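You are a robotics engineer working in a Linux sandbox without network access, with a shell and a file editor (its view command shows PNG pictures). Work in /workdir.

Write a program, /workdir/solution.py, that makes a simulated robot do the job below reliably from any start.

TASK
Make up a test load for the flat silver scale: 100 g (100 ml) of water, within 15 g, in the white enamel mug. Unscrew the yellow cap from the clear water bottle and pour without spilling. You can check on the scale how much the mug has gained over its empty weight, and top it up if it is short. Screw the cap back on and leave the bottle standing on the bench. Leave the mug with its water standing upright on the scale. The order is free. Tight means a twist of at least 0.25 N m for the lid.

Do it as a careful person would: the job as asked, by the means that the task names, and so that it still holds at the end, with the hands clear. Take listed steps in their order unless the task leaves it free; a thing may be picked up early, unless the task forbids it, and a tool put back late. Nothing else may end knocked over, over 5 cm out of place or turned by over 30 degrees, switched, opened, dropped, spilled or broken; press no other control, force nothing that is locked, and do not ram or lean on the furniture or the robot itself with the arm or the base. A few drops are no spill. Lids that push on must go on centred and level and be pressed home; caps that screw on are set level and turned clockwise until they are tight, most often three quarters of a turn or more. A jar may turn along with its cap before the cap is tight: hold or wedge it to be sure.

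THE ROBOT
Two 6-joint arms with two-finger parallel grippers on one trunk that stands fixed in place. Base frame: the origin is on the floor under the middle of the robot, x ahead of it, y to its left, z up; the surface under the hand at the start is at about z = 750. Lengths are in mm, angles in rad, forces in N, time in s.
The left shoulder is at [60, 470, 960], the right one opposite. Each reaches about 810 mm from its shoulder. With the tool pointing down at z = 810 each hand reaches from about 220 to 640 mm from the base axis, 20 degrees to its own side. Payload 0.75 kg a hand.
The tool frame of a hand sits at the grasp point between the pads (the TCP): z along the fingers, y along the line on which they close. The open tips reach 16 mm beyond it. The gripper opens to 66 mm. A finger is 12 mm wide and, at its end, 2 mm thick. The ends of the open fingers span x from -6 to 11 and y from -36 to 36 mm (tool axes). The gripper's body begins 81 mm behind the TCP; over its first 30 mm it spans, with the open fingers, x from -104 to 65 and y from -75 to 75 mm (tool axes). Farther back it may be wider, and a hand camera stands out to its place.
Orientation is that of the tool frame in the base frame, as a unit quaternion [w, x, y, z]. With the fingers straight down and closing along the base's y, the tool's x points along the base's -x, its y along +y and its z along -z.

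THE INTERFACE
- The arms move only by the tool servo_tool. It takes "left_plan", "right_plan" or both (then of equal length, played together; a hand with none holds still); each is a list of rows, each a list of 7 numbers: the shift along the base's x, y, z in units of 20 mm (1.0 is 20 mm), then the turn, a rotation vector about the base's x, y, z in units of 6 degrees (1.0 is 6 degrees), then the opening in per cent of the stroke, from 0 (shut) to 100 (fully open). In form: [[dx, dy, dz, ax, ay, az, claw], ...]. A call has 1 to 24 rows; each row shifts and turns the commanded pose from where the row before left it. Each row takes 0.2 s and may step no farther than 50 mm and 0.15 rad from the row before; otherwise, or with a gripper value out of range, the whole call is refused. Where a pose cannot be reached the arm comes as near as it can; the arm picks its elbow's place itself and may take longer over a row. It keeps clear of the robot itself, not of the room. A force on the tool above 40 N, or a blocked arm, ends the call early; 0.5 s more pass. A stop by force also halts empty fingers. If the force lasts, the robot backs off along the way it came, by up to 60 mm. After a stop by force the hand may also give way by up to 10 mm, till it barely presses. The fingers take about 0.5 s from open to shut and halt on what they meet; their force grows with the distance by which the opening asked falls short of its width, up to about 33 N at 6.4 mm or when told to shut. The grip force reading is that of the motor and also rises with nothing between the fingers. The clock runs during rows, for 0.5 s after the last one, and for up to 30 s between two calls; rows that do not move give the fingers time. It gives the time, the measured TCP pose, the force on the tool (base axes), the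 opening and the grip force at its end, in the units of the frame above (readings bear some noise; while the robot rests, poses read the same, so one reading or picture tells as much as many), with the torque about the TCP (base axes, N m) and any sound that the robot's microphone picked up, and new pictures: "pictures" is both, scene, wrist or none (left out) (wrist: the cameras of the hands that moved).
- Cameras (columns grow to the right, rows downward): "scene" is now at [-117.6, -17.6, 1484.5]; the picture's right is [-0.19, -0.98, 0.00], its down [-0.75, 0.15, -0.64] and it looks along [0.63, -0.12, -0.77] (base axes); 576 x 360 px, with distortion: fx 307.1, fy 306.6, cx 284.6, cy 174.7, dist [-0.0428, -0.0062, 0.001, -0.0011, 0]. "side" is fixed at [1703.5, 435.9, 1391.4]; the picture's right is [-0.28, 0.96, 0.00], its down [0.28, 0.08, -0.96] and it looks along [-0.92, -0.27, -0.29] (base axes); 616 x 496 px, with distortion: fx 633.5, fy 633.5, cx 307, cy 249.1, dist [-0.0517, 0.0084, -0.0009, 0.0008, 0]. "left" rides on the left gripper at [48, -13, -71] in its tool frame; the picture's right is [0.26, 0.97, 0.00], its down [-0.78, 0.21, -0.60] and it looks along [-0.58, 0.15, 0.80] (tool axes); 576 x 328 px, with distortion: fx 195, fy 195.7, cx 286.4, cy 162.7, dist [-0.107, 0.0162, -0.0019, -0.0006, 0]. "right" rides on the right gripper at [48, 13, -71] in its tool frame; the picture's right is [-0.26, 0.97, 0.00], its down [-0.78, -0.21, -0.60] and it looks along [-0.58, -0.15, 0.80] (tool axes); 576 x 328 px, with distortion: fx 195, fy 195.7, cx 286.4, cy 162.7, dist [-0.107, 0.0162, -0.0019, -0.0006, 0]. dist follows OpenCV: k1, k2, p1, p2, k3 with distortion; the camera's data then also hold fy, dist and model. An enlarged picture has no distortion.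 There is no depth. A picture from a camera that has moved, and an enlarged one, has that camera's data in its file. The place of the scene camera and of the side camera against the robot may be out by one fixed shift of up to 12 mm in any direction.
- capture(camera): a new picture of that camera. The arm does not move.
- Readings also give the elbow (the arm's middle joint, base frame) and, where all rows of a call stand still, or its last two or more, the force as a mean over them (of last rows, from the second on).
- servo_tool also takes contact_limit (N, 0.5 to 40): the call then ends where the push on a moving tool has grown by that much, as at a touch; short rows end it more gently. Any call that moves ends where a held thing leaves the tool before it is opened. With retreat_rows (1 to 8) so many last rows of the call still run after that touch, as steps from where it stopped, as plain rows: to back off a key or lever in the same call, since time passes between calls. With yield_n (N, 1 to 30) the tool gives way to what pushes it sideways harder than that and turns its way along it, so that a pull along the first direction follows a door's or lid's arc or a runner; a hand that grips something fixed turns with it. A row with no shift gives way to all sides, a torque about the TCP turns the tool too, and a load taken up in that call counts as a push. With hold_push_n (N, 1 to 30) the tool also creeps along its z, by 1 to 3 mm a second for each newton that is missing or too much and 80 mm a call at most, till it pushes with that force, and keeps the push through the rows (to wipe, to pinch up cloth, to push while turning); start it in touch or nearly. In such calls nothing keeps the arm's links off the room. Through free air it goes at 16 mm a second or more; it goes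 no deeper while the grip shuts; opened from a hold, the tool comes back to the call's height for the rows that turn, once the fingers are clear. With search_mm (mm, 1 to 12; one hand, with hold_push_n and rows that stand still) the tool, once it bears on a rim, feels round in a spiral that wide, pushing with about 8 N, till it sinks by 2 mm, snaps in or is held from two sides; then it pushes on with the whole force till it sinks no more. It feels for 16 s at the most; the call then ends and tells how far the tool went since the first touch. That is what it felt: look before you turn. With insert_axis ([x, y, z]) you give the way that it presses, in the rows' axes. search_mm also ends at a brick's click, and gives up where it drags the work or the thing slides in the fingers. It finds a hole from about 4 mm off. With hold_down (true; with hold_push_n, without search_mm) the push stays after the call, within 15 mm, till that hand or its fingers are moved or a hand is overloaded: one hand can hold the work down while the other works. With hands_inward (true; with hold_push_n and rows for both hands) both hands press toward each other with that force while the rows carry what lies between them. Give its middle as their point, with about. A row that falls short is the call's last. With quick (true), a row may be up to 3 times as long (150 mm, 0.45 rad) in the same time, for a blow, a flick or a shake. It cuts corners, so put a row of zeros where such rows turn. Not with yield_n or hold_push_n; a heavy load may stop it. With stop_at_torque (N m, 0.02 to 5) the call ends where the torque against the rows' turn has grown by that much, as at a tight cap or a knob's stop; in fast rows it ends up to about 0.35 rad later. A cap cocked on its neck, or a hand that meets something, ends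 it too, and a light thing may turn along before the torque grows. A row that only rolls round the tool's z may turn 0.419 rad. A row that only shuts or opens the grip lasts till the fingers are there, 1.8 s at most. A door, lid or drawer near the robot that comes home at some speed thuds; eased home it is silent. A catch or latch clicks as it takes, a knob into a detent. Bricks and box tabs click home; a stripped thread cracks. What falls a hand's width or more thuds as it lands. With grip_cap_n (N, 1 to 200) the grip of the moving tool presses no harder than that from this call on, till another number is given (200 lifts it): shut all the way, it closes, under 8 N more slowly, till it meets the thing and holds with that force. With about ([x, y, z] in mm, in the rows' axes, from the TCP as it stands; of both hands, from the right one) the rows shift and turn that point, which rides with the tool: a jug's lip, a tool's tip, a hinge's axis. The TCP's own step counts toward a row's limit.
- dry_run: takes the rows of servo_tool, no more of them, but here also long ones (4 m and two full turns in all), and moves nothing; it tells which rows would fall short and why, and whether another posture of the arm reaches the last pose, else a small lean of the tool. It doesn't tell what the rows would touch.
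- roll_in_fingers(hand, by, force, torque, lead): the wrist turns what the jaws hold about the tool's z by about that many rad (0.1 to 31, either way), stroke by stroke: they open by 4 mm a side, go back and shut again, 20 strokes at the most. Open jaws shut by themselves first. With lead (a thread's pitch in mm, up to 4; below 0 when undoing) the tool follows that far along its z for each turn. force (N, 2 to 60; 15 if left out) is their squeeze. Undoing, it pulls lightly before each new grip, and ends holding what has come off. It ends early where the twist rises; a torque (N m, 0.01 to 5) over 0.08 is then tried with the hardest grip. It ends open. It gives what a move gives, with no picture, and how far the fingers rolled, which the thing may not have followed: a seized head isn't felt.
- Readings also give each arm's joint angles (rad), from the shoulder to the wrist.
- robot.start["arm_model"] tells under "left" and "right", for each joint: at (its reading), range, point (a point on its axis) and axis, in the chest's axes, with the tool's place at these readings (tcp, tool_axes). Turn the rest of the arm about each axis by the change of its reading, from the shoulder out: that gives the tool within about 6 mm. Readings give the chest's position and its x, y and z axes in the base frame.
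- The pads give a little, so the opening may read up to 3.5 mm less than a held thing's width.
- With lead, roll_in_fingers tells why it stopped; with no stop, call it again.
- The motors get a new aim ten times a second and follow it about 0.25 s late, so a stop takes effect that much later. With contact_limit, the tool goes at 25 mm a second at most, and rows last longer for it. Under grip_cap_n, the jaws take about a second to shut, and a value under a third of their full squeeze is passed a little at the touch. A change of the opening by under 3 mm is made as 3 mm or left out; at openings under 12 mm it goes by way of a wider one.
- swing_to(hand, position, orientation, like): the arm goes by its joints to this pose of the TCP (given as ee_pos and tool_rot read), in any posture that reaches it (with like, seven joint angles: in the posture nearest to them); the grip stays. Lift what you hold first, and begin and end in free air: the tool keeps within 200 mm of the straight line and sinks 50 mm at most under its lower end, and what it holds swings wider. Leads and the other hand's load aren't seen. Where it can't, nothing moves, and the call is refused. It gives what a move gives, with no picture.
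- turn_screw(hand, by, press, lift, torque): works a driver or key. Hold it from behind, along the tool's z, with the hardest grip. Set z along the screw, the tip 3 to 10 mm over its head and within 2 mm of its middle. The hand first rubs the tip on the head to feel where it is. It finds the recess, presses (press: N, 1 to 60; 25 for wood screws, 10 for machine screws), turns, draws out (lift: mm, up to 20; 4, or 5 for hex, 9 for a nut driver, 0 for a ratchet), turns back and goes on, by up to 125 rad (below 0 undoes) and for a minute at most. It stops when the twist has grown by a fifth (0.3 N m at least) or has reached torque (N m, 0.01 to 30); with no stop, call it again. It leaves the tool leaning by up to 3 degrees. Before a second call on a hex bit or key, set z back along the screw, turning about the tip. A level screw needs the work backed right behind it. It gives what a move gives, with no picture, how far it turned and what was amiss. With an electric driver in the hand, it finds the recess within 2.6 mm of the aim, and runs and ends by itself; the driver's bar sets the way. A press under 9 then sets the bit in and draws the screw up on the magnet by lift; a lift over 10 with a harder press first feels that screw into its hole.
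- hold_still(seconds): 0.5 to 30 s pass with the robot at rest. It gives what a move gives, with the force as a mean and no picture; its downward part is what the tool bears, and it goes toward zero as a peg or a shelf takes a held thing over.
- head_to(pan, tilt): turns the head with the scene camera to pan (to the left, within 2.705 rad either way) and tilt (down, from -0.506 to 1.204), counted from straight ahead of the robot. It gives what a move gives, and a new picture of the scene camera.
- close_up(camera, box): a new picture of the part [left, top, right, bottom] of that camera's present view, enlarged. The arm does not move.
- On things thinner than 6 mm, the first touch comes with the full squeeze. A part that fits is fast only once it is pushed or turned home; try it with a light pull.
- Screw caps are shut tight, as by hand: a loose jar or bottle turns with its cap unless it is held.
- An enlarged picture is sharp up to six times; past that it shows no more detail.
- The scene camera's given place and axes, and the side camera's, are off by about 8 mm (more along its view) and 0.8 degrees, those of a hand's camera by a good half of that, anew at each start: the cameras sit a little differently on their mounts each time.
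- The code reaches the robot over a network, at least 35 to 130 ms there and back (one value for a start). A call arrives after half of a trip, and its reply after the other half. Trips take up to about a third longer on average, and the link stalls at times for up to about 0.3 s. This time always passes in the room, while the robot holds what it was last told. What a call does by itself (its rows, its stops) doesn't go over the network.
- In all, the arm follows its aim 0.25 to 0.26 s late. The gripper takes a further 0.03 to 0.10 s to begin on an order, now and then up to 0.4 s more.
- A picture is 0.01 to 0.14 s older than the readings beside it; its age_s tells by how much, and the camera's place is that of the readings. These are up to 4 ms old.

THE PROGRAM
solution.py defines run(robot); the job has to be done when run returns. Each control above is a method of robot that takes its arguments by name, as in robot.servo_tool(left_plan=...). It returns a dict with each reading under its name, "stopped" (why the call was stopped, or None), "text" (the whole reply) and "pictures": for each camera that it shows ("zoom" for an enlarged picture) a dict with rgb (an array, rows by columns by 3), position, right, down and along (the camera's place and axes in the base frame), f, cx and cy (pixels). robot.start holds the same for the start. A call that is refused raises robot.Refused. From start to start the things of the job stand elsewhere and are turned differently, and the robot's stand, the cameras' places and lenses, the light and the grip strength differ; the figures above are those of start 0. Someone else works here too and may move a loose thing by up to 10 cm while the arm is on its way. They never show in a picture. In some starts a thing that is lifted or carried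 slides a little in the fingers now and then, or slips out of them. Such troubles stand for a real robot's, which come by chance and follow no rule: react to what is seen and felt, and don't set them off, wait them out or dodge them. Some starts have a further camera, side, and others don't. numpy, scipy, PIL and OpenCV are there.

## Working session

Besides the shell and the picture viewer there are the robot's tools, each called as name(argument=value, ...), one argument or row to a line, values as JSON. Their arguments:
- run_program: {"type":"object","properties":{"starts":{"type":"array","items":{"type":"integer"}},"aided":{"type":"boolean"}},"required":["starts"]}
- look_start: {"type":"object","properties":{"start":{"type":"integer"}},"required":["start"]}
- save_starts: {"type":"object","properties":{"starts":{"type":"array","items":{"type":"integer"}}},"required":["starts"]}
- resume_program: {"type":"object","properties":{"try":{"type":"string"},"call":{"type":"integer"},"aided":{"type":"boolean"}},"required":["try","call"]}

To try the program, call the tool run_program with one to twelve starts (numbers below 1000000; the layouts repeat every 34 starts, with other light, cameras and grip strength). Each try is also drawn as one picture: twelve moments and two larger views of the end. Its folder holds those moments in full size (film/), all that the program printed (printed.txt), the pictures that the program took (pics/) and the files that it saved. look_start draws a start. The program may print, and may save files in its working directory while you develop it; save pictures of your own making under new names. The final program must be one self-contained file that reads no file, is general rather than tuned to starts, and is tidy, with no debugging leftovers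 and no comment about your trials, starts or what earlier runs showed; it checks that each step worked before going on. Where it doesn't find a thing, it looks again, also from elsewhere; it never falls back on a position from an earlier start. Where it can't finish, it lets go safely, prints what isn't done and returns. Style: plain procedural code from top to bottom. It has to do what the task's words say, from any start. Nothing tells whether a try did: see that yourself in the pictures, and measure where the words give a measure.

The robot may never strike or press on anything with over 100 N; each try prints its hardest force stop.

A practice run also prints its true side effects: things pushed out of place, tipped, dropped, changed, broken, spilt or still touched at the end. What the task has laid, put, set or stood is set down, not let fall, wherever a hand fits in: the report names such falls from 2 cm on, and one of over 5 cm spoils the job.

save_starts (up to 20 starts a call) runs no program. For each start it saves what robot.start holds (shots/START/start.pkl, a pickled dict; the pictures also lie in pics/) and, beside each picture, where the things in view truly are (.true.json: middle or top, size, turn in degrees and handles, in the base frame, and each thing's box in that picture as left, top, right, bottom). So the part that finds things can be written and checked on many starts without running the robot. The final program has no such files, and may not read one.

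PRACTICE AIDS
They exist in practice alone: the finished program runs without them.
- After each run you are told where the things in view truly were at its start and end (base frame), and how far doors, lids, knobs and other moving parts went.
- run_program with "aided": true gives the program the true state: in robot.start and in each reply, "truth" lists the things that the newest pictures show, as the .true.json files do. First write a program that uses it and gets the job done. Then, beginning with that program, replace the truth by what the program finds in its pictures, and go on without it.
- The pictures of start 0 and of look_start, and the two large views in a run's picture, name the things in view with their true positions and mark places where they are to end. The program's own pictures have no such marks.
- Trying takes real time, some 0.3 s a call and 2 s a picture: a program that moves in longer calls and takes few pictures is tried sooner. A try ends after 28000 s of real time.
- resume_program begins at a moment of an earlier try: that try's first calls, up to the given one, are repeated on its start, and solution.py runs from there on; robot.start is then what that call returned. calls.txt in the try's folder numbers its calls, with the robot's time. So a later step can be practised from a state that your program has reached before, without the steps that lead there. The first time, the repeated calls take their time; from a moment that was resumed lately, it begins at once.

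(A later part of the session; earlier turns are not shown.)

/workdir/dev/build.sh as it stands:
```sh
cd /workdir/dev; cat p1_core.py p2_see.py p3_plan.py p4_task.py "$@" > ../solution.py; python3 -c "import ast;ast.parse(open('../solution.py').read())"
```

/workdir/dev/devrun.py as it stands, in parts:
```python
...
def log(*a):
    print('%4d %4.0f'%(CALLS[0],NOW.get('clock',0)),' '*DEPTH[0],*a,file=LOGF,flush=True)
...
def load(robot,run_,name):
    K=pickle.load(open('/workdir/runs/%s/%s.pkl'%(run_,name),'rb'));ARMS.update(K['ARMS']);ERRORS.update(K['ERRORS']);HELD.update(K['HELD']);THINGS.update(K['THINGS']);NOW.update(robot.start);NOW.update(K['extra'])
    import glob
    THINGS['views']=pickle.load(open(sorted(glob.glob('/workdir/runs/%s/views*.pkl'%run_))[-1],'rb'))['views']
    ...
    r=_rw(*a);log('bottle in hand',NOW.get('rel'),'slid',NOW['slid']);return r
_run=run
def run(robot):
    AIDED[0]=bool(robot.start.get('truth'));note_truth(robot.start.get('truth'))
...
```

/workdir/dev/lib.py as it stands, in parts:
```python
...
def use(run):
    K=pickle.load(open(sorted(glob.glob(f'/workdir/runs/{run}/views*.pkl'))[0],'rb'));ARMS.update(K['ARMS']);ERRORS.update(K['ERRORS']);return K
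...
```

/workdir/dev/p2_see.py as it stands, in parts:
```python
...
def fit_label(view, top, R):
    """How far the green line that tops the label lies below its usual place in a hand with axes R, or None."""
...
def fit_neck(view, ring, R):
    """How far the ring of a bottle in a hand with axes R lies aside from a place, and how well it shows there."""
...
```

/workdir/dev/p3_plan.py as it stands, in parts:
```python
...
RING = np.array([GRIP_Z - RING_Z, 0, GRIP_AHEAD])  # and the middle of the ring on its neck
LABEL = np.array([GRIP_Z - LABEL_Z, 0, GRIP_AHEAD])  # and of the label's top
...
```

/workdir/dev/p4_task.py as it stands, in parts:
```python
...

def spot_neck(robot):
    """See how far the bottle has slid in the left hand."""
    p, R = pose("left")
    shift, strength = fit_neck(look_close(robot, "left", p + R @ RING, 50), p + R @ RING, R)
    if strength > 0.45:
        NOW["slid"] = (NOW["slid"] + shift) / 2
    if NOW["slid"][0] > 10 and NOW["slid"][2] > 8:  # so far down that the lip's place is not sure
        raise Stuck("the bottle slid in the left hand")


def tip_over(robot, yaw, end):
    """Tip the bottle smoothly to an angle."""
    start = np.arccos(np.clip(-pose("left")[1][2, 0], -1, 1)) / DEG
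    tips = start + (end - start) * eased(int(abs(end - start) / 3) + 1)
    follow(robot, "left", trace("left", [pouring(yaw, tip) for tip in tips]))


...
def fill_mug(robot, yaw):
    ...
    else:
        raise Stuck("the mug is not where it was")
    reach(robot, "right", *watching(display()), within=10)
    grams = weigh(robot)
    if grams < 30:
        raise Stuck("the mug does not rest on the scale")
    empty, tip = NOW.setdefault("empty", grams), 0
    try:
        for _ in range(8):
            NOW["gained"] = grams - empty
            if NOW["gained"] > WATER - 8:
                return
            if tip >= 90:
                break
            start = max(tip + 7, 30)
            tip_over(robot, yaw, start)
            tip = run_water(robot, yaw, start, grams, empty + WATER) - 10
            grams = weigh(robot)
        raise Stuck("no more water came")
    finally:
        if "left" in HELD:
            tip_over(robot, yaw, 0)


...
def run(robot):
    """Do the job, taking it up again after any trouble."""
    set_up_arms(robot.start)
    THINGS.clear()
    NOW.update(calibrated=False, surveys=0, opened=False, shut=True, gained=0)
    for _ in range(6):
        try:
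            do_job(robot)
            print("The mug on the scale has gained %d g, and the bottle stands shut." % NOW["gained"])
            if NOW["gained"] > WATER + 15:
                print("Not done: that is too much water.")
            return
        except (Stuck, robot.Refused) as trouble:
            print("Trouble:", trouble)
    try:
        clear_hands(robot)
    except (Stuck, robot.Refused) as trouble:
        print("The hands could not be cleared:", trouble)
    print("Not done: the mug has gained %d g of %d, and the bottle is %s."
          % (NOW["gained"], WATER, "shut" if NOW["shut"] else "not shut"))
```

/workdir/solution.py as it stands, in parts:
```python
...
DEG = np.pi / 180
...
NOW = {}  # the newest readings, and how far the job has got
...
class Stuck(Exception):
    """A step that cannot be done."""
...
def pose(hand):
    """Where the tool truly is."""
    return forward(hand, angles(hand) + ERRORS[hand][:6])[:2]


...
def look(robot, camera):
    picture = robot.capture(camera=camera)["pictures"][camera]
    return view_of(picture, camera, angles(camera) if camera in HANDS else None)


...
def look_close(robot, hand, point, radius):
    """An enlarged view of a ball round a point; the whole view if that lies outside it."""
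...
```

```bash
cd /workdir/dev; cat lib.py; cat > t45.py <<'E'
from lib import *
for run,src in (('043_start24','028_start24'),('044_start0','028_start0'),('045_start26','028_start26'),('046_start30','028_start30')):
    use(src)
    for tag,v,z,p,R,T in pickle.load(open(f'../runs/{run}/label.pkl','rb')):
        s=fit_label(v,p+R@LABEL,R)
        print(tag,s,'%s %.2f'%fit_neck(z,p+R@(RING+[s,0,0]),R),'| 0: %s %.2f'%fit_neck(z,p+R@RING,R),'| 47: %s %.2f'%fit_neck(z,p+R@(RING+[47,0,0]),R),'true',R.T@(T[0]['centre']-p)-[-6.5,0,5])
E
python3 t45.py; ls /workdir/runs | tail -30
```

```text
from common import *
import time,sys,os
for f in ('p1_core.py','p2_see.py','p3_plan.py','p4_task.py'): exec(open('/workdir/dev/'+f).read())
def use(run):
    K=pickle.load(open(sorted(glob.glob(f'/workdir/runs/{run}/views*.pkl'))[0],'rb'));ARMS.update(K['ARMS']);ERRORS.update(K['ERRORS']);return K
def view_at(run,n,near):
    f=glob.glob(f'/workdir/runs/{run}/pics/{n:03d}_*.png')[0];p=loadpic(f);hand=f.split('_')[-1][:-4]
    if hand=='zoom': hand=near
    if hand=='scene': return view_of(p,'scene',None)
    first=ARMS[hand]['first picture']
    A0=np.array([first[k] for k in('right','down','along')]).T;A=np.array([p[k] for k in('right','down','along')]).T
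    R=Ro.from_matrix(A@A0.T@ARMS[hand]['tool']).as_matrix();pp=p['position']-R@ARMS[hand]['tool'].T@(first['position']-ARMS[hand]['tcp'])
    e=ERRORS[hand].copy();ERRORS[hand]=e*0;q=posture(hand,pp,R);ERRORS[hand]=e
    return view_of(p,hand,q)
0 0.5 [0.  0.5 1. ] 0.33 | 0: [0. 1. 2.] 0.48 | 47: [  0.   -4.  -20.7] 0.24 true [-1.1  1.5  0. ]
15 16.5 [0. 2. 2.] 0.62 | 0: [ 0.  4. 10.] 0.48 | 47: [  0.   -1.1 -14.6] 0.24 true [15.9  1.  -1.4]
30 31.0 [0. 1. 2.] 0.52 | 0: [ 0.   4.  18.5] 0.52 | 47: [ 0.   0.  -7.3] 0.43 true [29.8  0.1 -1.2]
44 44.5 [0. 1. 3.] 0.57 | 0: [ 0.   5.2 29.6] 0.48 | 47: [0. 1. 1.] 0.62 true [43.3  1.1 -0.8]
44 t0 46.0 [0. 0. 0.] 0.38 | 0: [ 0.   5.6 28.8] 0.43 | 47: [ 0.   0.  -0.8] 0.33 true [44.6 -0.2 -1.8]
44 t30 45.0 [0. 0. 1.] 0.76 | 0: [ 0.  4. 28.] 0.48 | 47: [ 0.   0.  -1.4] 0.52 true [43.9  0.2 -1.9]
44 t50 46.0 [0.  2.  0.5] 0.52 | 0: [ 0.   3.  29.5] 0.52 | 47: [ 0.   1.5 -0.5] 0.48 true [45.3  1.4 -1.7]
0 -1.0 [ 0.  -0.5  1. ] 0.33 | 0: [ 0.  -0.5  1. ] 0.38 | 47: [  0.   -4.4 -17.6] 0.14 true [-2.2 -6.4  5. ]
15 13.5 [0. 1. 2.] 0.38 | 0: [0. 2. 8.] 0.48 | 47: [  0.  -4. -13.] 0.24 true [11.2 -4.9  6.5]
30 31.5 [0. 0. 2.] 0.52 | 0: [ 0.   3.5 17. ] 0.48 | 47: [ 0.  -3.4 -6.4] 0.29 true [30.6 -5.4  5.5]
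44 44.0 [0. 0. 2.] 0.67 | 0: [ 0.   5.5 25. ] 0.43 | 47: [0. 0. 0.] 0.57 true [42.3 -5.4  5.2]
44 t0 45.5 [0. 1. 1.] 0.52 | 0: [ 0.   4.4 23.9] 0.24 | 47: [ 0.  0. -1.] 0.48 true [47.7 -4.3  8.3]
44 t30 45.5 [ 0.   0.  -0.5] 0.57 | 0: [ 0.   3.3 25.6] 0.38 | 47: [0. 0. 0.] 0.71 true [45.3 -6.   7.7]
44 t50 46.0 [0.  0.  0.5] 0.67 | 0: [ 0.   3.  25.5] 0.52 | 47: [0. 0. 0.] 0.86 true [44.2 -5.7  8.3]
0 -6.0 [ 0.   4.5 -2. ] 0.43 | 0: [ 0.  4. -4.] 0.57 | 47: [  0.   -1.3 -23.5] 0.24 true [0.8 1.4 1.9]
15 8.5 [ 0.   3.3 -0.7] 0.43 | 0: [0. 4. 3.] 0.48 | 47: [  0.    0.  -18.3] 0.24 true [13.3  1.4  1.4]
30 28.0 [ 0.   2.  -0.8] 0.33 | 0: [ 0.  5. 13.] 0.48 | 47: [  0.   -0.1 -10.8] 0.29 true [29.2  1.7  3.2]
44 42.5 [ 0.  3. -1.] 0.76 | 0: [ 0.   5.2 21.8] 0.33 | 47: [ 0.  3. -4.] 0.67 true [43.1  2.1  1.9]
44 t0 44.0 [ 0.  3. -1.] 0.81 | 0: [ 0.   3.6 25. ] 0.29 | 47: [ 0.  3. -3.] 0.67 true [42.8 -5.3  0.1]
44 t30 45.5 [ 0.   3.  -1.5] 0.67 | 0: [ 0.   3.2 25.7] 0.38 | 47: [ 0.  3. -2.] 0.57 true [41.1 -3.1 -0.3]
44 t50 45.5 [ 0.  5. -1.] 0.81 | 0: [ 0.  6. 26.] 0.52 | 47: [ 0.  5. -2.] 0.86 true [39.8 -0.2  1.2]
0 -4.0 [0. 1. 3.] 0.52 | 0: [0. 1. 1.] 0.38 | 47: [  0.   -2.4 -20. ] 0.14 true [-1.7  1.2  4.4]
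15 13.0 [ 0.  -1.   1.5] 0.33 | 0: [0.  0.5 7.5] 0.43 | 47: [  0.   -3.8 -14.8] 0.19 true [13.1  0.5  4.9]
30 27.0 [0. 1. 3.] 0.57 | 0: [ 0.   3.2 16.2] 0.43 | 47: [ 0.  -1.  -8.3] 0.33 true [28.1  0.5  4.8]
44 40.0 [0.  0.5 2. ] 0.43 | 0: [ 0.   5.5 25. ] 0.48 | 47: [ 0.  0. -2.] 0.52 true [41.1  0.1  4.6]
44 t0 40.5 [0.  2.  1.5] 0.57 | 0: [ 0.   5.3 24. ] 0.29 | 47: [ 0.  1. -2.] 0.48 true [40.4 -1.9  4. ]
44 t30 40.5 [0. 1. 1.] 0.52 | 0: [ 0.   5.3 24.7] 0.43 | 47: [ 0.  1. -2.] 0.52 true [38.3 -0.5  5. ]
44 t50 40.5 [0. 2. 2.] 0.76 | 0: [ 0.   4.  25.5] 0.52 | 47: [ 0.   0.8 -2.5] 0.48 true [38.9  0.3  5.1]
038_start60
038_start61
038_start62
038_start63
038_start64
038_start65
038_start66
038_start67
038_start68
038_start69
039_start58
040_start62
041_start10079
041_start1070
041_start11080
041_start12081
041_start2071
041_start3072
041_start4073
041_start5074
041_start6075
041_start7076
041_start8077
041_start9078
042_start8077
043_start24
044_start0
045_start26
046_start30
047_start32
```

```bash
cd /workdir/dev; python3 - <<'E'
s=open('p4_task.py').read()
a=s.index('def spot_neck'); b=s.index('def tip_over')
s=s[:a]+'''def spot_neck(robot):
    """See how far the bottle has slid in the left hand: lengthwise by its label, sideways by its ring."""
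    (p, R), slid = pose("left"), NOW["slid"]
    slide = fit_label(look(robot, "left"), p + R @ LABEL, R)
    slide = slid[0] if slide is None else slide
    ring = p + R @ (RING + [slide, 0, 0])
    shift, strength = fit_neck(look_close(robot, "left", ring, 50), ring, R)
    if shift[2] > -9:  # else the ring is too near for that line to be the label's top
        slid[0] = slide
        slid[1:] += (shift - slid)[1:] / 2 * (strength > 0.3)
    if slid[0] > 30 or slid[2] > 10:
        raise Stuck("the bottle slid in the left hand")


'''+s[b:]
s=s.replace('''            start = max(tip + 7, 30)
            tip_over''','''            start = max(tip + 7, 30)
            spot_neck(robot)
            tip_over''')
s=s.replace('''    for _ in range(6):
        try:
            do_job''','''    for _ in range(8):
        try:
            do_job''')
open('p4_task.py','w').write(s)
d=open('devrun.py').read()
d=d.replace("_run=run\n","""_fl=fit_label
def fit_label(*a):
    r=_fl(*a);NOW['fl']=r;return r
_fn=fit_neck
def fit_neck(*a):
    r=_fn(*a);p,R=pose('left')
    log('= neck tip %.0f label'%(np.arccos(np.clip(-R[2,0],-1,1))/DEG),NOW.get('fl'),r[0],'%.2f'%r[1],'true',R.T@(TRUE['water bottle'][:3]-p)-[-6.5,0,5] if 'water bottle' in TRUE else '');return r
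_run=run
""")
open('devrun.py','w').write(d)
E
sh build.sh devrun.py; tail -5 ../solution.py; cat ../runs/047_start32/printed.txt | head
```

```text
_run=run
def run(robot):
    AIDED[0]=bool(robot.start.get('truth'));note_truth(robot.start.get('truth'))
    try: (globals().get('resume') or _run)(Spy(robot))
    except Exception: log(traceback.format_exc());print(traceback.format_exc()[-300:])
llow
    stopped = send(robot, hand, steps, **options)
  File "solution.py", line 178, in send
    feel_load(hand)
    ~~~~~~~~~^^^^^^
  File "solution.py", line 166, in feel_load
    raise Stuck("the %s slid in the %s hand" % (load["name"], hand))
<run_path>.Stuck: the bottle slid in the left hand
```

run_program(
  starts=[8077,5074,11080,32,26],
  aided=true,
)

```text
start 8077: the program ran to its end; ended at 654 s after 547 calls; force stops 0; side effects: none; picture: runs/048_start8077/film.png
truly, at the start (base frame, mm): water bottle middle [482.0, -305.0, 856.0], turned -78.0 degrees; enamel mug middle [396.0, -100.0, 790.0], turned -21.0 degrees; fruit scale pan top [448.0, 147.0, 768.0], turned -90.0 degrees; lid middle [482.0, -305.0, 960.0], turned -78.0 degrees
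truly, at the end (base frame, mm): water bottle middle [304.0, -93.0, 856.0], turned -34.0 degrees; enamel mug middle [457.0, 128.0, 808.0], turned -18.0 degrees; fruit scale pan top [448.0, 147.0, 768.0], turned -90.0 degrees; lid middle [304.0, -93.0, 960.0], turned 40.0 degrees; fruit scale middle [430.0, 147.0, 759.0], turned -90.0 degrees; fruit scale tare button middle [344.0, 92.0, 769.0], slid to -0.0 (shut 0.0, open 2.0)
truly, parts that move: fruit scale tare button slides from 0 (shut) to 2 (open) mm: -0 at the start, -0 to -0 on the way, -0 at the end
Trouble: the bottle slid in the left hand
The mug on the scale has gained 96 g, and the bottle stands shut.

start 5074: the program ran to its end; ended at 406 s after 396 calls; force stops 0; side effects: none; picture: runs/048_start5074/film.png
truly, at the start (base frame, mm): water bottle middle [493.0, -256.0, 856.0], turned 105.0 degrees; enamel mug middle [534.0, 77.0, 790.0], turned -153.0 degrees; fruit scale pan top [448.0, 256.0, 768.0], turned -90.0 degrees; lid middle [493.0, -256.0, 960.0], turned 105.0 degrees; fruit scale tare button middle [344.0, 201.0, 769.0], slid to -0.0 (shut 0.0, open 2.0); fruit scale middle [430.0, 256.0, 759.0], turned -90.0 degrees
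truly, at the end (base frame, mm): water bottle middle [326.0, -99.0, 856.0], turned 150.0 degrees; enamel mug middle [438.0, 248.0, 808.0], turned -134.0 degrees; fruit scale pan top [448.0, 256.0, 768.0], turned -90.0 degrees; lid middle [326.0, -99.0, 960.0], turned -168.0 degrees; fruit scale middle [430.0, 256.0, 759.0], turned -90.0 degrees; fruit scale tare button middle [344.0, 201.0, 769.0], slid to -0.0 (shut 0.0, open 2.0)
truly, parts that move: fruit scale tare button slides from 0 (shut) to 2 (open) mm: -0 at the start, -0 to -0 on the way, -0 at the end
The mug on the scale has gained 96 g, and the bottle stands shut.

start 11080: the program ran to its end; ended at 428 s after 370 calls; force stops 0; side effects: none; picture: runs/048_start11080/film.png
truly, at the start (base frame, mm): water bottle middle [507.0, -166.0, 856.0], turned -129.0 degrees; enamel mug middle [561.0, 2.0, 790.0], turned -18.0 degrees; fruit scale pan top [448.0, 244.0, 768.0], turned -90.0 degrees; lid middle [507.0, -166.0, 960.0], turned -129.0 degrees; fruit scale tare button middle [344.0, 189.0, 769.0], slid to -0.0 (shut 0.0, open 2.0); fruit scale middle [430.0, 244.0, 759.0], turned -90.0 degrees
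truly, at the end (base frame, mm): water bottle middle [318.0, -96.0, 856.0], turned -120.0 degrees; enamel mug middle [470.0, 247.0, 808.0], turned -5.0 degrees; fruit scale pan top [448.0, 244.0, 768.0], turned -90.0 degrees; lid middle [318.0, -96.0, 960.0], turned -59.0 degrees; fruit scale middle [430.0, 244.0, 759.0], turned -90.0 degrees; fruit scale tare button middle [344.0, 189.0, 769.0], slid to -0.0 (shut 0.0, open 2.0)
truly, parts that move: fruit scale tare button slides from 0 (shut) to 2 (open) mm: -0 at the start, -0 to -0 on the way, -0 at the end
The mug on the scale has gained 99 g, and the bottle stands shut.

start 32: the program ran to its end; ended at 397 s after 373 calls; force stops 0; side effects: none; picture: runs/048_start32/film.png
truly, at the start (base frame, mm): water bottle middle [481.0, -84.0, 856.0], turned -42.0 degrees; enamel mug middle [365.0, 70.0, 790.0], turned -65.0 degrees; fruit scale pan top [448.0, 329.0, 768.0], turned -90.0 degrees; lid middle [481.0, -84.0, 960.0], turned -42.0 degrees; fruit scale tare button middle [344.0, 274.0, 769.0], slid to -0.0 (shut 0.0, open 2.0); fruit scale middle [430.0, 329.0, 759.0], turned -90.0 degrees
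truly, at the end (base frame, mm): water bottle middle [312.0, -94.0, 856.0], turned -31.0 degrees; enamel mug middle [459.0, 320.0, 808.0], turned -39.0 degrees; fruit scale pan top [448.0, 329.0, 768.0], turned -90.0 degrees; lid middle [312.0, -94.0, 960.0], turned 18.0 degrees; fruit scale tare button middle [344.0, 274.0, 769.0], slid to -0.0 (shut 0.0, open 2.0); fruit scale middle [430.0, 329.0, 759.0], turned -90.0 degrees
truly, parts that move: fruit scale tare button slides from 0 (shut) to 2 (open) mm: -0 at the start, -0 to -0 on the way, -0 at the end
The mug on the scale has gained 98 g, and the bottle stands shut.

start 26: the program ran to its end; ended at 396 s after 360 calls; force stops 0; side effects: none; picture: runs/048_start26/film.png
truly, at the start (base frame, mm): water bottle middle [357.0, -118.0, 856.0], turned 67.0 degrees; enamel mug middle [571.0, 199.0, 790.0], turned -99.0 degrees; fruit scale pan top [448.0, 372.0, 768.0], turned -90.0 degrees; lid middle [357.0, -118.0, 960.0], turned 67.0 degrees; fruit scale tare button middle [344.0, 317.0, 769.0], slid to -0.0 (shut 0.0, open 2.0); fruit scale middle [430.0, 372.0, 759.0], turned -90.0 degrees
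truly, at the end (base frame, mm): water bottle middle [321.0, -104.0, 856.0], turned 95.0 degrees; enamel mug middle [451.0, 356.0, 808.0], turned -86.0 degrees; fruit scale pan top [448.0, 372.0, 768.0], turned -90.0 degrees; lid middle [321.0, -104.0, 960.0], turned 136.0 degrees; fruit scale tare button middle [344.0, 317.0, 769.0], slid to -0.0 (shut 0.0, open 2.0); fruit scale middle [430.0, 372.0, 759.0], turned -90.0 degrees
truly, parts that move: fruit scale tare button slides from 0 (shut) to 2 (open) mm: -0 at the start, -0 to -0 on the way, -0 at the end
The mug on the scale has gained 99 g, and the bottle stands shut.
```

```bash
cd /workdir/dev; for s in 8077 5074 11080 32 26; do echo == $s; grep -h "neck tip\|^.*! " ../runs/048_start$s/log.txt | sed 's/   */ /g' | cut -c1-150; done
```

```text
== 8077
 175 245 ! lift_over Stuck the bottle slid in the left hand
 176 246 ! pour Stuck the bottle slid in the left hand
 342 471 = neck tip 1 label -2.5 [ 0. 1.5 -1. ] 0.67 true [ 0.9 -6. -2. ]
 347 475 = neck tip 33 label -2.0 [ 0. 2. -1.] 0.71 true [-2. -5.4 -2. ]
 353 477 = neck tip 39 label -2.0 [ 0. 2. -1.] 0.81 true [-0.9 -4.6 -2.7]
 359 480 = neck tip 45 label -2.0 [ 0. 1. -1.] 0.76 true [-1.8 -4.5 -2.2]
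 365 482 = neck tip 51 label -1.5 [ 0. 1. -1.] 0.81 true [-3. -4.6 -1.9]
 375 485 = neck tip 59 label -1.0 [ 0. 2. -1.] 0.76 true [-3.3 -3.5 -1.9]
 385 489 = neck tip 65 label -2.5 [ 0. 1. -2.] 0.76 true [-4.3 -2.5 -2.1]
 395 493 = neck tip 71 label -2.5 [ 0. 2. -2.] 0.76 true [-4.3 -2.2 -2. ]
 405 497 = neck tip 76 label -2.5 [ 0. 2. -1.5] 0.86 true [-4.6 -1.5 -1.8]
== 5074
 175 218 = neck tip 0 label 4.5 [0. 0. 4.] 0.33 true [1.1 0.1 2.2]
 180 221 = neck tip 33 label 4.0 [0. 2.3 8.9] 0.19 true [1.5 0.6 2.8]
 186 223 = neck tip 39 label 4.0 [0. 1. 4.5] 0.33 true [1.5 0.3 1.6]
 192 225 = neck tip 45 label 4.0 [0. 1. 3.5] 0.38 true [ 1.5 -0.1 2. ]
 198 227 = neck tip 51 label 5.0 [0. 1.5 3.5] 0.48 true [2.3 0.4 2.5]
 208 231 = neck tip 59 label 4.0 [0. 1. 3.5] 0.43 true [ 2.1 -0.6 2.1]
 218 234 = neck tip 65 label 4.0 [0. 1. 4.] 0.52 true [ 1.5 -0. 1.9]
 228 238 = neck tip 70 label 4.5 [0. 1. 4.] 0.57 true [1.6 0.5 2.1]
 238 241 = neck tip 76 label 4.0 [0. 2. 4.] 0.71 true [1.7 0.2 1.7]
== 11080
 158 223 = neck tip 0 label -1.5 [0. 1. 0.] 0.76 true [-0.7 -2.1 2.5]
 163 228 = neck tip 33 label -1.0 [ 0. 1. -1.] 0.86 true [ 0.3 -0.1 1.4]
 169 230 = neck tip 39 label -0.5 [ 0. 1. -2.] 0.86 true [-0.1 -0.6 1.2]
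 175 233 = neck tip 45 label 0.0 [ 0. 1. -1.] 0.90 true [0.5 0.6 1.5]
 181 235 = neck tip 51 label -1.0 [ 0. 0. -2.] 0.71 true [-0.1 0.4 1.9]
 191 240 = neck tip 59 label -0.5 [ 0. 1. -1.] 0.90 true [0.4 1.4 2.1]
 201 244 = neck tip 65 label 0.0 [ 0. 1. -1.5] 0.76 true [0.5 2.2 2.1]
 211 249 = neck tip 70 label -0.5 [ 0. 2. -2.5] 0.76 true [0.2 2. 1.3]
 221 253 = neck tip 76 label -1.0 [ 0. 0.7 -2.3] 0.76 true [1. 1.3 1.4]
== 32
 154 204 = neck tip 0 label -3.0 [0. 0.5 0. ] 0.52 true [ 3.8 4. -14. ]
 159 208 = neck tip 33 label -3.0 [0. 0. 0.] 0.57 true [ 6.4 1.6 -13.9]
 165 210 = neck tip 39 label -3.5 [0. 1. 0.] 0.76 true [ 5.9 0.7 -14.2]
 171 212 = neck tip 45 label -2.0 [0. 1. 0.] 0.71 true [ 6.5 0.8 -13.2]
 177 214 = neck tip 51 label -3.0 [ 0. 0.7 -0.3] 0.52 true [ 6.2 -0.2 -13.9]
 187 218 = neck tip 59 label -3.5 [0. 1. 0.] 0.76 true [ 6.1 -0.2 -13.7]
 197 221 = neck tip 65 label -3.0 [ 0. 2. -0.5] 0.71 true [ 6.5 -0.3 -14.4]
 207 225 = neck tip 71 label -3.5 [ 0. 1.5 -0.5] 0.57 true [ 6.1 -1.6 -14.5]
 217 228 = neck tip 77 label -3.0 [ 0. 1. -0.5] 0.67 true [ 7.1 -1.6 -14.2]
== 26
 157 211 = neck tip 0 label 1.5 [0. 2.3 1.3] 0.52 true [-2.6 -6.1 7. ]
 162 215 = neck tip 33 label 3.0 [0. 4. 2.] 0.62 true [-3.9 -2. 7.6]
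 168 217 = neck tip 39 label 2.0 [0. 3. 1.5] 0.62 true [-4.3 -2.8 7.3]
 174 219 = neck tip 45 label 2.5 [0. 2. 1.] 0.67 true [-3.2 -2.4 6.5]
 180 221 = neck tip 51 label 3.5 [0. 3. 1.] 0.90 true [-4.1 -1.2 7.9]
 190 225 = neck tip 59 label 3.0 [0. 2. 1.] 0.62 true [-4.5 -1.2 7.2]
 200 229 = neck tip 64 label 2.5 [0. 2.5 1. ] 0.62 true [-4.3 -0.4 7.6]
 210 233 = neck tip 70 label 3.0 [0. 2.7 0.7] 0.62 true [-4.1 -0.8 8.2]
 220 237 = neck tip 77 label 2.5 [0. 3. 0.5] 0.67 true [-5.1 0.6 7.2]
```

```bash
cd /workdir/dev; sh build.sh; cp ../solution.py final_v4.py; python3 -m pyflakes ../solution.py 2>&1 | head; awk 'length>120' ../solution.py | wc -l; tail -3 ../solution.py
```

```text
python3.13: No module named pyflakes
18
        print("The hands could not be cleared:", trouble)
    print("Not done: the mug has gained %d g of %d, and the bottle is %s."
          % (NOW["gained"], WATER, "shut" if NOW["shut"] else "not shut"))
```

run_program(
  starts=[70,71,72,73,74,75,76,77,78,79,80,81],
)

```text
start 70: the program ran to its end; ended at 384 s after 347 calls; force stops 0; side effects: none; picture: runs/049_start70/film.png
truly, at the start (base frame, mm): water bottle middle [528.0, -153.0, 856.0], turned 46.0 degrees; enamel mug middle [584.0, 47.0, 790.0], turned 62.0 degrees; fruit scale pan top [498.0, 264.0, 768.0], turned -90.0 degrees; fruit scale tare button middle [394.0, 209.0, 769.0], slid to -0.0 (shut 0.0, open 2.0); lid middle [528.0, -153.0, 960.0], turned 46.0 degrees; fitted sleeve middle [594.0, -806.0, 782.0], its own corners [[537.0, -792.0, 783.0], [544.0, -839.0, 773.0], [649.0, -836.0, 775.0], [645.0, -771.0, 792.0]], 100% lying open; large sleeved mango middle [594.0, -805.0, 782.0], turned 6.0 degrees; fruit scale middle [480.0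, 264.0, 759.0], turned -90.0 degrees
truly, at the end (base frame, mm): water bottle middle [317.0, -97.0, 856.0], turned 88.0 degrees; enamel mug middle [501.0, 270.0, 808.0], turned 77.0 degrees; fruit scale pan top [498.0, 264.0, 768.0], turned -90.0 degrees; lid middle [317.0, -97.0, 960.0], turned 122.0 degrees; fruit scale tare button middle [394.0, 209.0, 769.0], slid to -0.0 (shut 0.0, open 2.0); fruit scale middle [480.0, 264.0, 759.0], turned -90.0 degrees
truly, parts that move: fruit scale tare button slides from 0 (shut) to 2 (open) mm: -0 at the start, -0 to -0 on the way, -0 at the end
The mug on the scale has gained 100 g, and the bottle stands shut.

start 71: the program ran to its end; ended at 379 s after 336 calls; force stops 0; side effects: none; picture: runs/049_start71/film.png
truly, at the start (base frame, mm): water bottle middle [683.0, -209.0, 856.0], turned -74.0 degrees; enamel mug middle [483.0, 44.0, 790.0], turned -173.0 degrees; fruit scale pan top [592.0, 200.0, 768.0], turned -90.0 degrees; lid middle [683.0, -209.0, 960.0], turned -74.0 degrees; fruit scale tare button middle [488.0, 145.0, 769.0], slid to -0.0 (shut 0.0, open 2.0); fruit scale middle [574.0, 200.0, 759.0], turned -90.0 degrees
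truly, at the end (base frame, mm): water bottle middle [310.0, -97.0, 856.0], turned -39.0 degrees; enamel mug middle [580.0, 198.0, 808.0], turned -157.0 degrees; lid middle [310.0, -97.0, 960.0], turned 2.0 degrees; fruit scale tare button middle [488.0, 145.0, 769.0], slid to -0.0 (shut 0.0, open 2.0)
truly, parts that move: fruit scale tare button slides from 0 (shut) to 2 (open) mm: -0 at the start, -0 to -0 on the way, -0 at the end; spray bottle trigger turns from 0 (shut) to 20 (open) degrees: -0 at the start, -0 to -0 on the way, -0 at the end
The mug on the scale has gained 98 g, and the bottle stands shut.

start 72: the program ran to its end; ended at 380 s after 337 calls; force stops 0; side effects: none; picture: runs/049_start72/film.png
truly, at the start (base frame, mm): water bottle middle [475.0, -374.0, 856.0], turned 91.0 degrees; enamel mug middle [284.0, -148.0, 790.0], turned 168.0 degrees; fruit scale pan top [398.0, 69.0, 768.0], turned -90.0 degrees; lid middle [475.0, -374.0, 960.0], turned 91.0 degrees
truly, at the end (base frame, mm): water bottle middle [331.0, -144.0, 856.0], turned 127.0 degrees; enamel mug middle [403.0, 66.0, 808.0], turned 174.0 degrees; fruit scale pan top [398.0, 69.0, 768.0], turned -90.0 degrees; lid middle [331.0, -144.0, 960.0], turned 168.0 degrees
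truly, parts that move: fruit scale tare button slides from 0 (shut) to 2 (open) mm: -0 at the start, -0 to -0 on the way, -0 at the end
The mug on the scale has gained 98 g, and the bottle stands shut.

start 73: the program ran to its end; ended at 414 s after 336 calls; force stops 0; side effects: none; picture: runs/049_start73/film.png
truly, at the start (base frame, mm): water bottle middle [580.0, -240.0, 856.0], turned -155.0 degrees; enamel mug middle [449.0, 8.0, 790.0], turned -12.0 degrees; fruit scale pan top [498.0, 198.0, 768.0], turned -90.0 degrees; lid middle [580.0, -240.0, 960.0], turned -155.0 degrees; fruit scale tare button middle [394.0, 143.0, 769.0], slid to -0.0 (shut 0.0, open 2.0); fruit scale middle [480.0, 198.0, 759.0], turned -90.0 degrees
truly, at the end (base frame, mm): water bottle middle [313.0, -102.0, 856.0], turned -124.0 degrees; enamel mug middle [511.0, 196.0, 808.0], turned 14.0 degrees; fruit scale pan top [498.0, 198.0, 768.0], turned -90.0 degrees; lid middle [313.0, -102.0, 960.0], turned -81.0 degrees; fruit scale middle [480.0, 198.0, 759.0], turned -90.0 degrees; fruit scale tare button middle [394.0, 143.0, 769.0], slid to -0.0 (shut 0.0, open 2.0)
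truly, parts that move: fruit scale tare button slides from 0 (shut) to 2 (open) mm: -0 at the start, -0 to -0 on the way, -0 at the end
The mug on the scale has gained 102 g, and the bottle stands shut.

start 74: the program ran to its end; ended at 382 s after 334 calls; force stops 0; side effects: none; picture: runs/049_start74/film.png
truly, at the start (base frame, mm): water bottle middle [490.0, -76.0, 856.0], turned -19.0 degrees; enamel mug middle [603.0, 60.0, 790.0], turned -153.0 degrees; fruit scale pan top [570.0, 250.0, 768.0], turned -90.0 degrees; fruit scale tare button middle [466.0, 195.0, 769.0], slid to -0.0 (shut 0.0, open 2.0); lid middle [490.0, -76.0, 960.0], turned -19.0 degrees; fruit scale middle [552.0, 250.0, 759.0], turned -90.0 degrees; fitted sleeve middle [594.0, -756.0, 782.0], its own corners [[538.0, -742.0, 783.0], [544.0, -789.0, 773.0], [649.0, -786.0, 775.0], [645.0, -721.0, 792.0]], 100% lying open; large sleeved mango middle [594.0, -755.0, 782.0], turned 6.0 degrees
truly, at the end (base frame, mm): water bottle middle [314.0, -97.0, 856.0], turned -3.0 degrees; enamel mug middle [563.0, 247.0, 808.0], turned -144.0 degrees; fruit scale pan top [570.0, 250.0, 768.0], turned -90.0 degrees; lid middle [314.0, -97.0, 960.0], turned 42.0 degrees; fruit scale tare button middle [466.0, 195.0, 769.0], slid to -0.0 (shut 0.0, open 2.0); fruit scale middle [552.0, 250.0, 759.0], turned -90.0 degrees
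truly, parts that move: fruit scale tare button slides from 0 (shut) to 2 (open) mm: -0 at the start, -0 to -0 on the way, -0 at the end
The mug on the scale has gained 98 g, and the bottle stands shut.

start 75: the program ran to its end; ended at 403 s after 360 calls; force stops 0; side effects: none; picture: runs/049_start75/film.png
truly, at the start (base frame, mm): water bottle middle [288.0, -176.0, 856.0], turned 36.0 degrees; enamel mug middle [305.0, 22.0, 790.0], turned -112.0 degrees; fruit scale pan top [356.0, 250.0, 768.0], turned -90.0 degrees; lid middle [288.0, -176.0, 960.0], turned 36.0 degrees; fruit scale tare button middle [252.0, 195.0, 769.0], slid to -0.0 (shut 0.0, open 2.0); fruit scale middle [338.0, 250.0, 759.0], turned -90.0 degrees
truly, at the end (base frame, mm): water bottle middle [317.0, -99.0, 856.0], turned 37.0 degrees; enamel mug middle [360.0, 233.0, 808.0], turned -89.0 degrees; fruit scale pan top [356.0, 250.0, 768.0], turned -90.0 degrees; lid middle [317.0, -99.0, 960.0], turned 81.0 degrees; fruit scale middle [338.0, 250.0, 759.0], turned -90.0 degrees; fruit scale tare button middle [252.0, 195.0, 769.0], slid to -0.0 (shut 0.0, open 2.0)
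truly, parts that move: fruit scale tare button slides from 0 (shut) to 2 (open) mm: -0 at the start, -0 to -0 on the way, -0 at the end
The mug on the scale has gained 96 g, and the bottle stands shut.

start 76: the program ran to its end; ended at 402 s after 350 calls; force stops 0; side effects: none; picture: runs/049_start76/film.png
truly, at the start (base frame, mm): water bottle middle [493.0, -256.0, 856.0], turned 105.0 degrees; enamel mug middle [534.0, 77.0, 790.0], turned -153.0 degrees; fruit scale pan top [448.0, 256.0, 768.0], turned -90.0 degrees; lid middle [493.0, -256.0, 960.0], turned 105.0 degrees; fruit scale tare button middle [344.0, 201.0, 769.0], slid to -0.0 (shut 0.0, open 2.0); fruit scale middle [430.0, 256.0, 759.0], turned -90.0 degrees
truly, at the end (base frame, mm): water bottle middle [326.0, -103.0, 856.0], turned 149.0 degrees; enamel mug middle [439.0, 249.0, 808.0], turned -144.0 degrees; fruit scale pan top [448.0, 256.0, 768.0], turned -90.0 degrees; lid middle [326.0, -103.0, 960.0], turned -162.0 degrees; fruit scale middle [430.0, 256.0, 759.0], turned -90.0 degrees; fruit scale tare button middle [344.0, 201.0, 769.0], slid to -0.0 (shut 0.0, open 2.0)
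truly, parts that move: fruit scale tare button slides from 0 (shut) to 2 (open) mm: -0 at the start, -0 to -0 on the way, -0 at the end
The mug on the scale has gained 102 g, and the bottle stands shut.

start 77: the program ran to its end; ended at 431 s after 366 calls; force stops 0; side effects: none; picture: runs/049_start77/film.png
truly, at the start (base frame, mm): water bottle middle [426.0, -367.0, 856.0], turned -150.0 degrees; enamel mug middle [563.0, -111.0, 790.0], turned 152.0 degrees; fruit scale pan top [448.0, 103.0, 768.0], turned -90.0 degrees; lid middle [426.0, -367.0, 960.0], turned -150.0 degrees
truly, at the end (base frame, mm): water bottle middle [324.0, -113.0, 856.0], turned -111.0 degrees; enamel mug middle [447.0, 107.0, 808.0], turned -164.0 degrees; fruit scale pan top [448.0, 103.0, 768.0], turned -90.0 degrees; lid middle [324.0, -113.0, 960.0], turned -62.0 degrees; fruit scale middle [430.0, 103.0, 759.0], turned -90.0 degrees
truly, parts that move: fruit scale tare button slides from 0 (shut) to 2 (open) mm: -0 at the start, -0 to -0 on the way, -0 at the end
The mug on the scale has gained 100 g, and the bottle stands shut.

start 78: the program ran to its end; ended at 429 s after 395 calls; force stops 0; side effects: none; picture: runs/049_start78/film.png
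truly, at the start (base frame, mm): water bottle middle [599.0, -255.0, 856.0], turned -13.0 degrees; enamel mug middle [615.0, -132.0, 790.0], turned 121.0 degrees; fruit scale pan top [498.0, 88.0, 768.0], turned -90.0 degrees; lid middle [599.0, -255.0, 960.0], turned -13.0 degrees; fruit scale tare button middle [394.0, 33.0, 769.0], slid to -0.0 (shut 0.0, open 2.0); fruit scale middle [480.0, 88.0, 759.0], turned -90.0 degrees
truly, at the end (base frame, mm): water bottle middle [318.0, -110.0, 856.0], turned 55.0 degrees; enamel mug middle [504.0, 98.0, 808.0], turned 171.0 degrees; fruit scale pan top [498.0, 88.0, 768.0], turned -90.0 degrees; lid middle [318.0, -110.0, 960.0], turned 96.0 degrees
truly, parts that move: fruit scale tare button slides from 0 (shut) to 2 (open) mm: -0 at the start, -0 to -0 on the way, -0 at the end
The mug on the scale has gained 101 g, and the bottle stands shut.

start 79: the program ran to its end; ended at 469 s after 404 calls; force stops 0; side effects: none; picture: runs/049_start79/film.png
truly, at the start (base frame, mm): water bottle middle [333.0, -173.0, 856.0], turned 157.0 degrees; enamel mug middle [594.0, -63.0, 790.0], turned 114.0 degrees; fruit scale pan top [497.0, 200.0, 768.0], turned -90.0 degrees; lid middle [333.0, -173.0, 960.0], turned 157.0 degrees; fruit scale tare button middle [393.0, 145.0, 769.0], slid to -0.0 (shut 0.0, open 2.0); fruit scale middle [479.0, 200.0, 759.0], turned -90.0 degrees
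truly, at the end (base frame, mm): water bottle middle [324.0, -100.0, 856.0], turned 177.0 degrees; enamel mug middle [484.0, 205.0, 808.0], turned 162.0 degrees; fruit scale pan top [497.0, 200.0, 768.0], turned -90.0 degrees; lid middle [324.0, -100.0, 960.0], turned -141.0 degrees; fruit scale middle [479.0, 200.0, 759.0], turned -90.0 degrees; fruit scale tare button middle [393.0, 145.0, 769.0], slid to -0.0 (shut 0.0, open 2.0)
truly, parts that move: fruit scale tare button slides from 0 (shut) to 2 (open) mm: -0 at the start, -0 to -0 on the way, -0 at the end
The mug on the scale has gained 102 g, and the bottle stands shut.

start 80: the program ran to its end; ended at 379 s after 331 calls; force stops 0; side effects: none; picture: runs/049_start80/film.png
truly, at the start (base frame, mm): water bottle middle [384.0, -381.0, 856.0], turned 66.0 degrees; enamel mug middle [360.0, -95.0, 790.0], turned -98.0 degrees; fruit scale pan top [448.0, 125.0, 768.0], turned -90.0 degrees; lid middle [384.0, -381.0, 960.0], turned 66.0 degrees
truly, at the end (base frame, mm): water bottle middle [317.0, -99.0, 856.0], turned 113.0 degrees; enamel mug middle [458.0, 114.0, 808.0], turned -83.0 degrees; fruit scale pan top [448.0, 125.0, 768.0], turned -90.0 degrees; lid middle [317.0, -99.0, 960.0], turned 147.0 degrees; fruit scale middle [430.0, 125.0, 759.0], turned -90.0 degrees
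truly, parts that move: fruit scale tare button slides from 0 (shut) to 2 (open) mm: -0 at the start, -0 to -0 on the way, -0 at the end
The mug on the scale has gained 100 g, and the bottle stands shut.

start 81: the program ran to its end; ended at 385 s after 346 calls; force stops 0; side effects: none; picture: runs/049_start81/film.png
truly, at the start (base frame, mm): water bottle middle [299.0, -267.0, 856.0], turned 73.0 degrees; enamel mug middle [400.0, 47.0, 790.0], turned 60.0 degrees; fruit scale pan top [330.0, 250.0, 768.0], turned -90.0 degrees; lid middle [299.0, -267.0, 960.0], turned 73.0 degrees; fruit scale tare button middle [226.0, 195.0, 769.0], slid to -0.0 (shut 0.0, open 2.0); fruit scale middle [312.0, 250.0, 759.0], turned -90.0 degrees; foam sleeve middle [690.0, -234.0, 758.0], its own corners [[626.0, -210.0, 759.0], [630.0, -268.0, 760.0], [754.0, -259.0, 757.0], [750.0, -201.0, 760.0]], 100% lying open; foam sleeve middle [710.0, -310.0, 770.0], its own corners [[660.0, -356.0, 773.0], [713.0, -378.0, 775.0], [761.0, -264.0, 766.0], [708.0, -242.0, 771.0]], 100% lying open; foam sleeve middle [695.0, -387.0, 758.0], its own corners [[638.0, -348.0, 757.0], [629.0, -405.0, 761.0], [752.0, -426.0, 758.0], [761.0, -368.0, 759.0]], 100% lying open; foam sleeve middle [715.0, -311.0, 757.0], its own corners [[654.0, -279.0, 760.0], [651.0, -337.0, 756.0], [776.0, -343.0, 760.0], [779.0, -285.0, 757.0]], 100% lying open
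truly, at the end (base frame, mm): water bottle middle [386.0, -93.0, 856.0], turned 105.0 degrees; enamel mug middle [335.0, 261.0, 808.0], turned 72.0 degrees; fruit scale pan top [330.0, 250.0, 768.0], turned -90.0 degrees; lid middle [386.0, -93.0, 960.0], turned 143.0 degrees; fruit scale middle [312.0, 250.0, 759.0], turned -90.0 degrees; fruit scale tare button middle [226.0, 195.0, 769.0], slid to -0.0 (shut 0.0, open 2.0)
truly, parts that move: fruit scale tare button slides from 0 (shut) to 2 (open) mm: -0 at the start, -0 to -0 on the way, -0 at the end
The mug on the scale has gained 98 g, and the bottle stands shut.
```

```bash
cd /workdir/dev; ls ../runs/049_start70 ../runs/049_start70/pics | head -120 | tr '\n' ' '; cat > disp.py <<'E'
import sys,glob,cv2,numpy as np
rows=[]
for d in sorted(glob.glob('/workdir/runs/%s_start*'%sys.argv[1])):
    z=sorted(glob.glob(d+'/pics/*_zoom.png'))
    calls=open(d+'/calls.txt').read()
    im=cv2.resize(cv2.imread(z[-1]),(300,220));cv2.putText(im,d.split('start')[-1],(5,20),0,0.7,(0,0,255),2);rows.append(im)
while len(rows)%4: rows.append(rows[0]*0)
cv2.imwrite('sheet.png',np.vstack([np.hstack(rows[i:i+4]) for i in range(0,len(rows),4)]))
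E
python3 disp.py 049
```

```text
../runs/049_start70: calls.txt film film.png pics printed.txt solution.py  ../runs/049_start70/pics: 000_left.json 000_left.png 000_right.json 000_right.png 000_scene.json 000_scene.png 000_side.json 000_side.png 007_left.json 007_left.png 010_left.json 010_left.png 013_left.json 013_left.png 016_left.json 016_left.png 020_left.json 020_left.png 022_left.json 022_left.png 025_left.json 025_left.png 028_right.json 028_right.png 031_right.json 031_right.png 034_right.json 034_right.png 037_right.json 037_right.png 041_right.json 041_right.png 043_right.json 043_right.png 046_right.json 046_right.png 048_scene.json 048_scene.png 054_left.json 054_left.png 057_left.json 057_left.png 077_left.json 077_left.png 085_zoom.json 085_zoom.png 088_zoom.json 088_zoom.png 107_zoom.json 107_zoom.png 113_zoom.json 113_zoom.png 117_zoom.json 117_zoom.png 119_zoom.json 119_zoom.png 132_zoom.json 132_zoom.png 134_zoom.json 134_zoom.png 155_right.json 155_right.png 156_scene.json 156_scene.png 158_zoom.json 158_zoom.png 160_zoom.json 160_zoom.png 161_left.json 161_left.png 162_zoom.json 162_zoom.png 165_zoom.json 165_zoom.png 166_left.json 166_left.png 167_zoom.json 167_zoom.png 169_zoom.json 169_zoom.png 171_zoom.json 171_zoom.png 172_left.json 172_left.png 173_zoom.json 173_zoom.png 175_zoom.json 175_zoom.png 178_zoom.json 178_zoom.png 179_left.json 179_left.png 180_zoom.json 180_zoom.png 182_zoom.json 182_zoom.png 184_zoom.json 184_zoom.png 185_left.json 185_left.png 186_zoom.json 186_zoom.png 188_zoom.json 188_zoom.png 190_zoom.json 190_zoom.png 192_zoom.json 192_zoom.png 194_zoom.json 194_zoom.png 195_left.json 
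```

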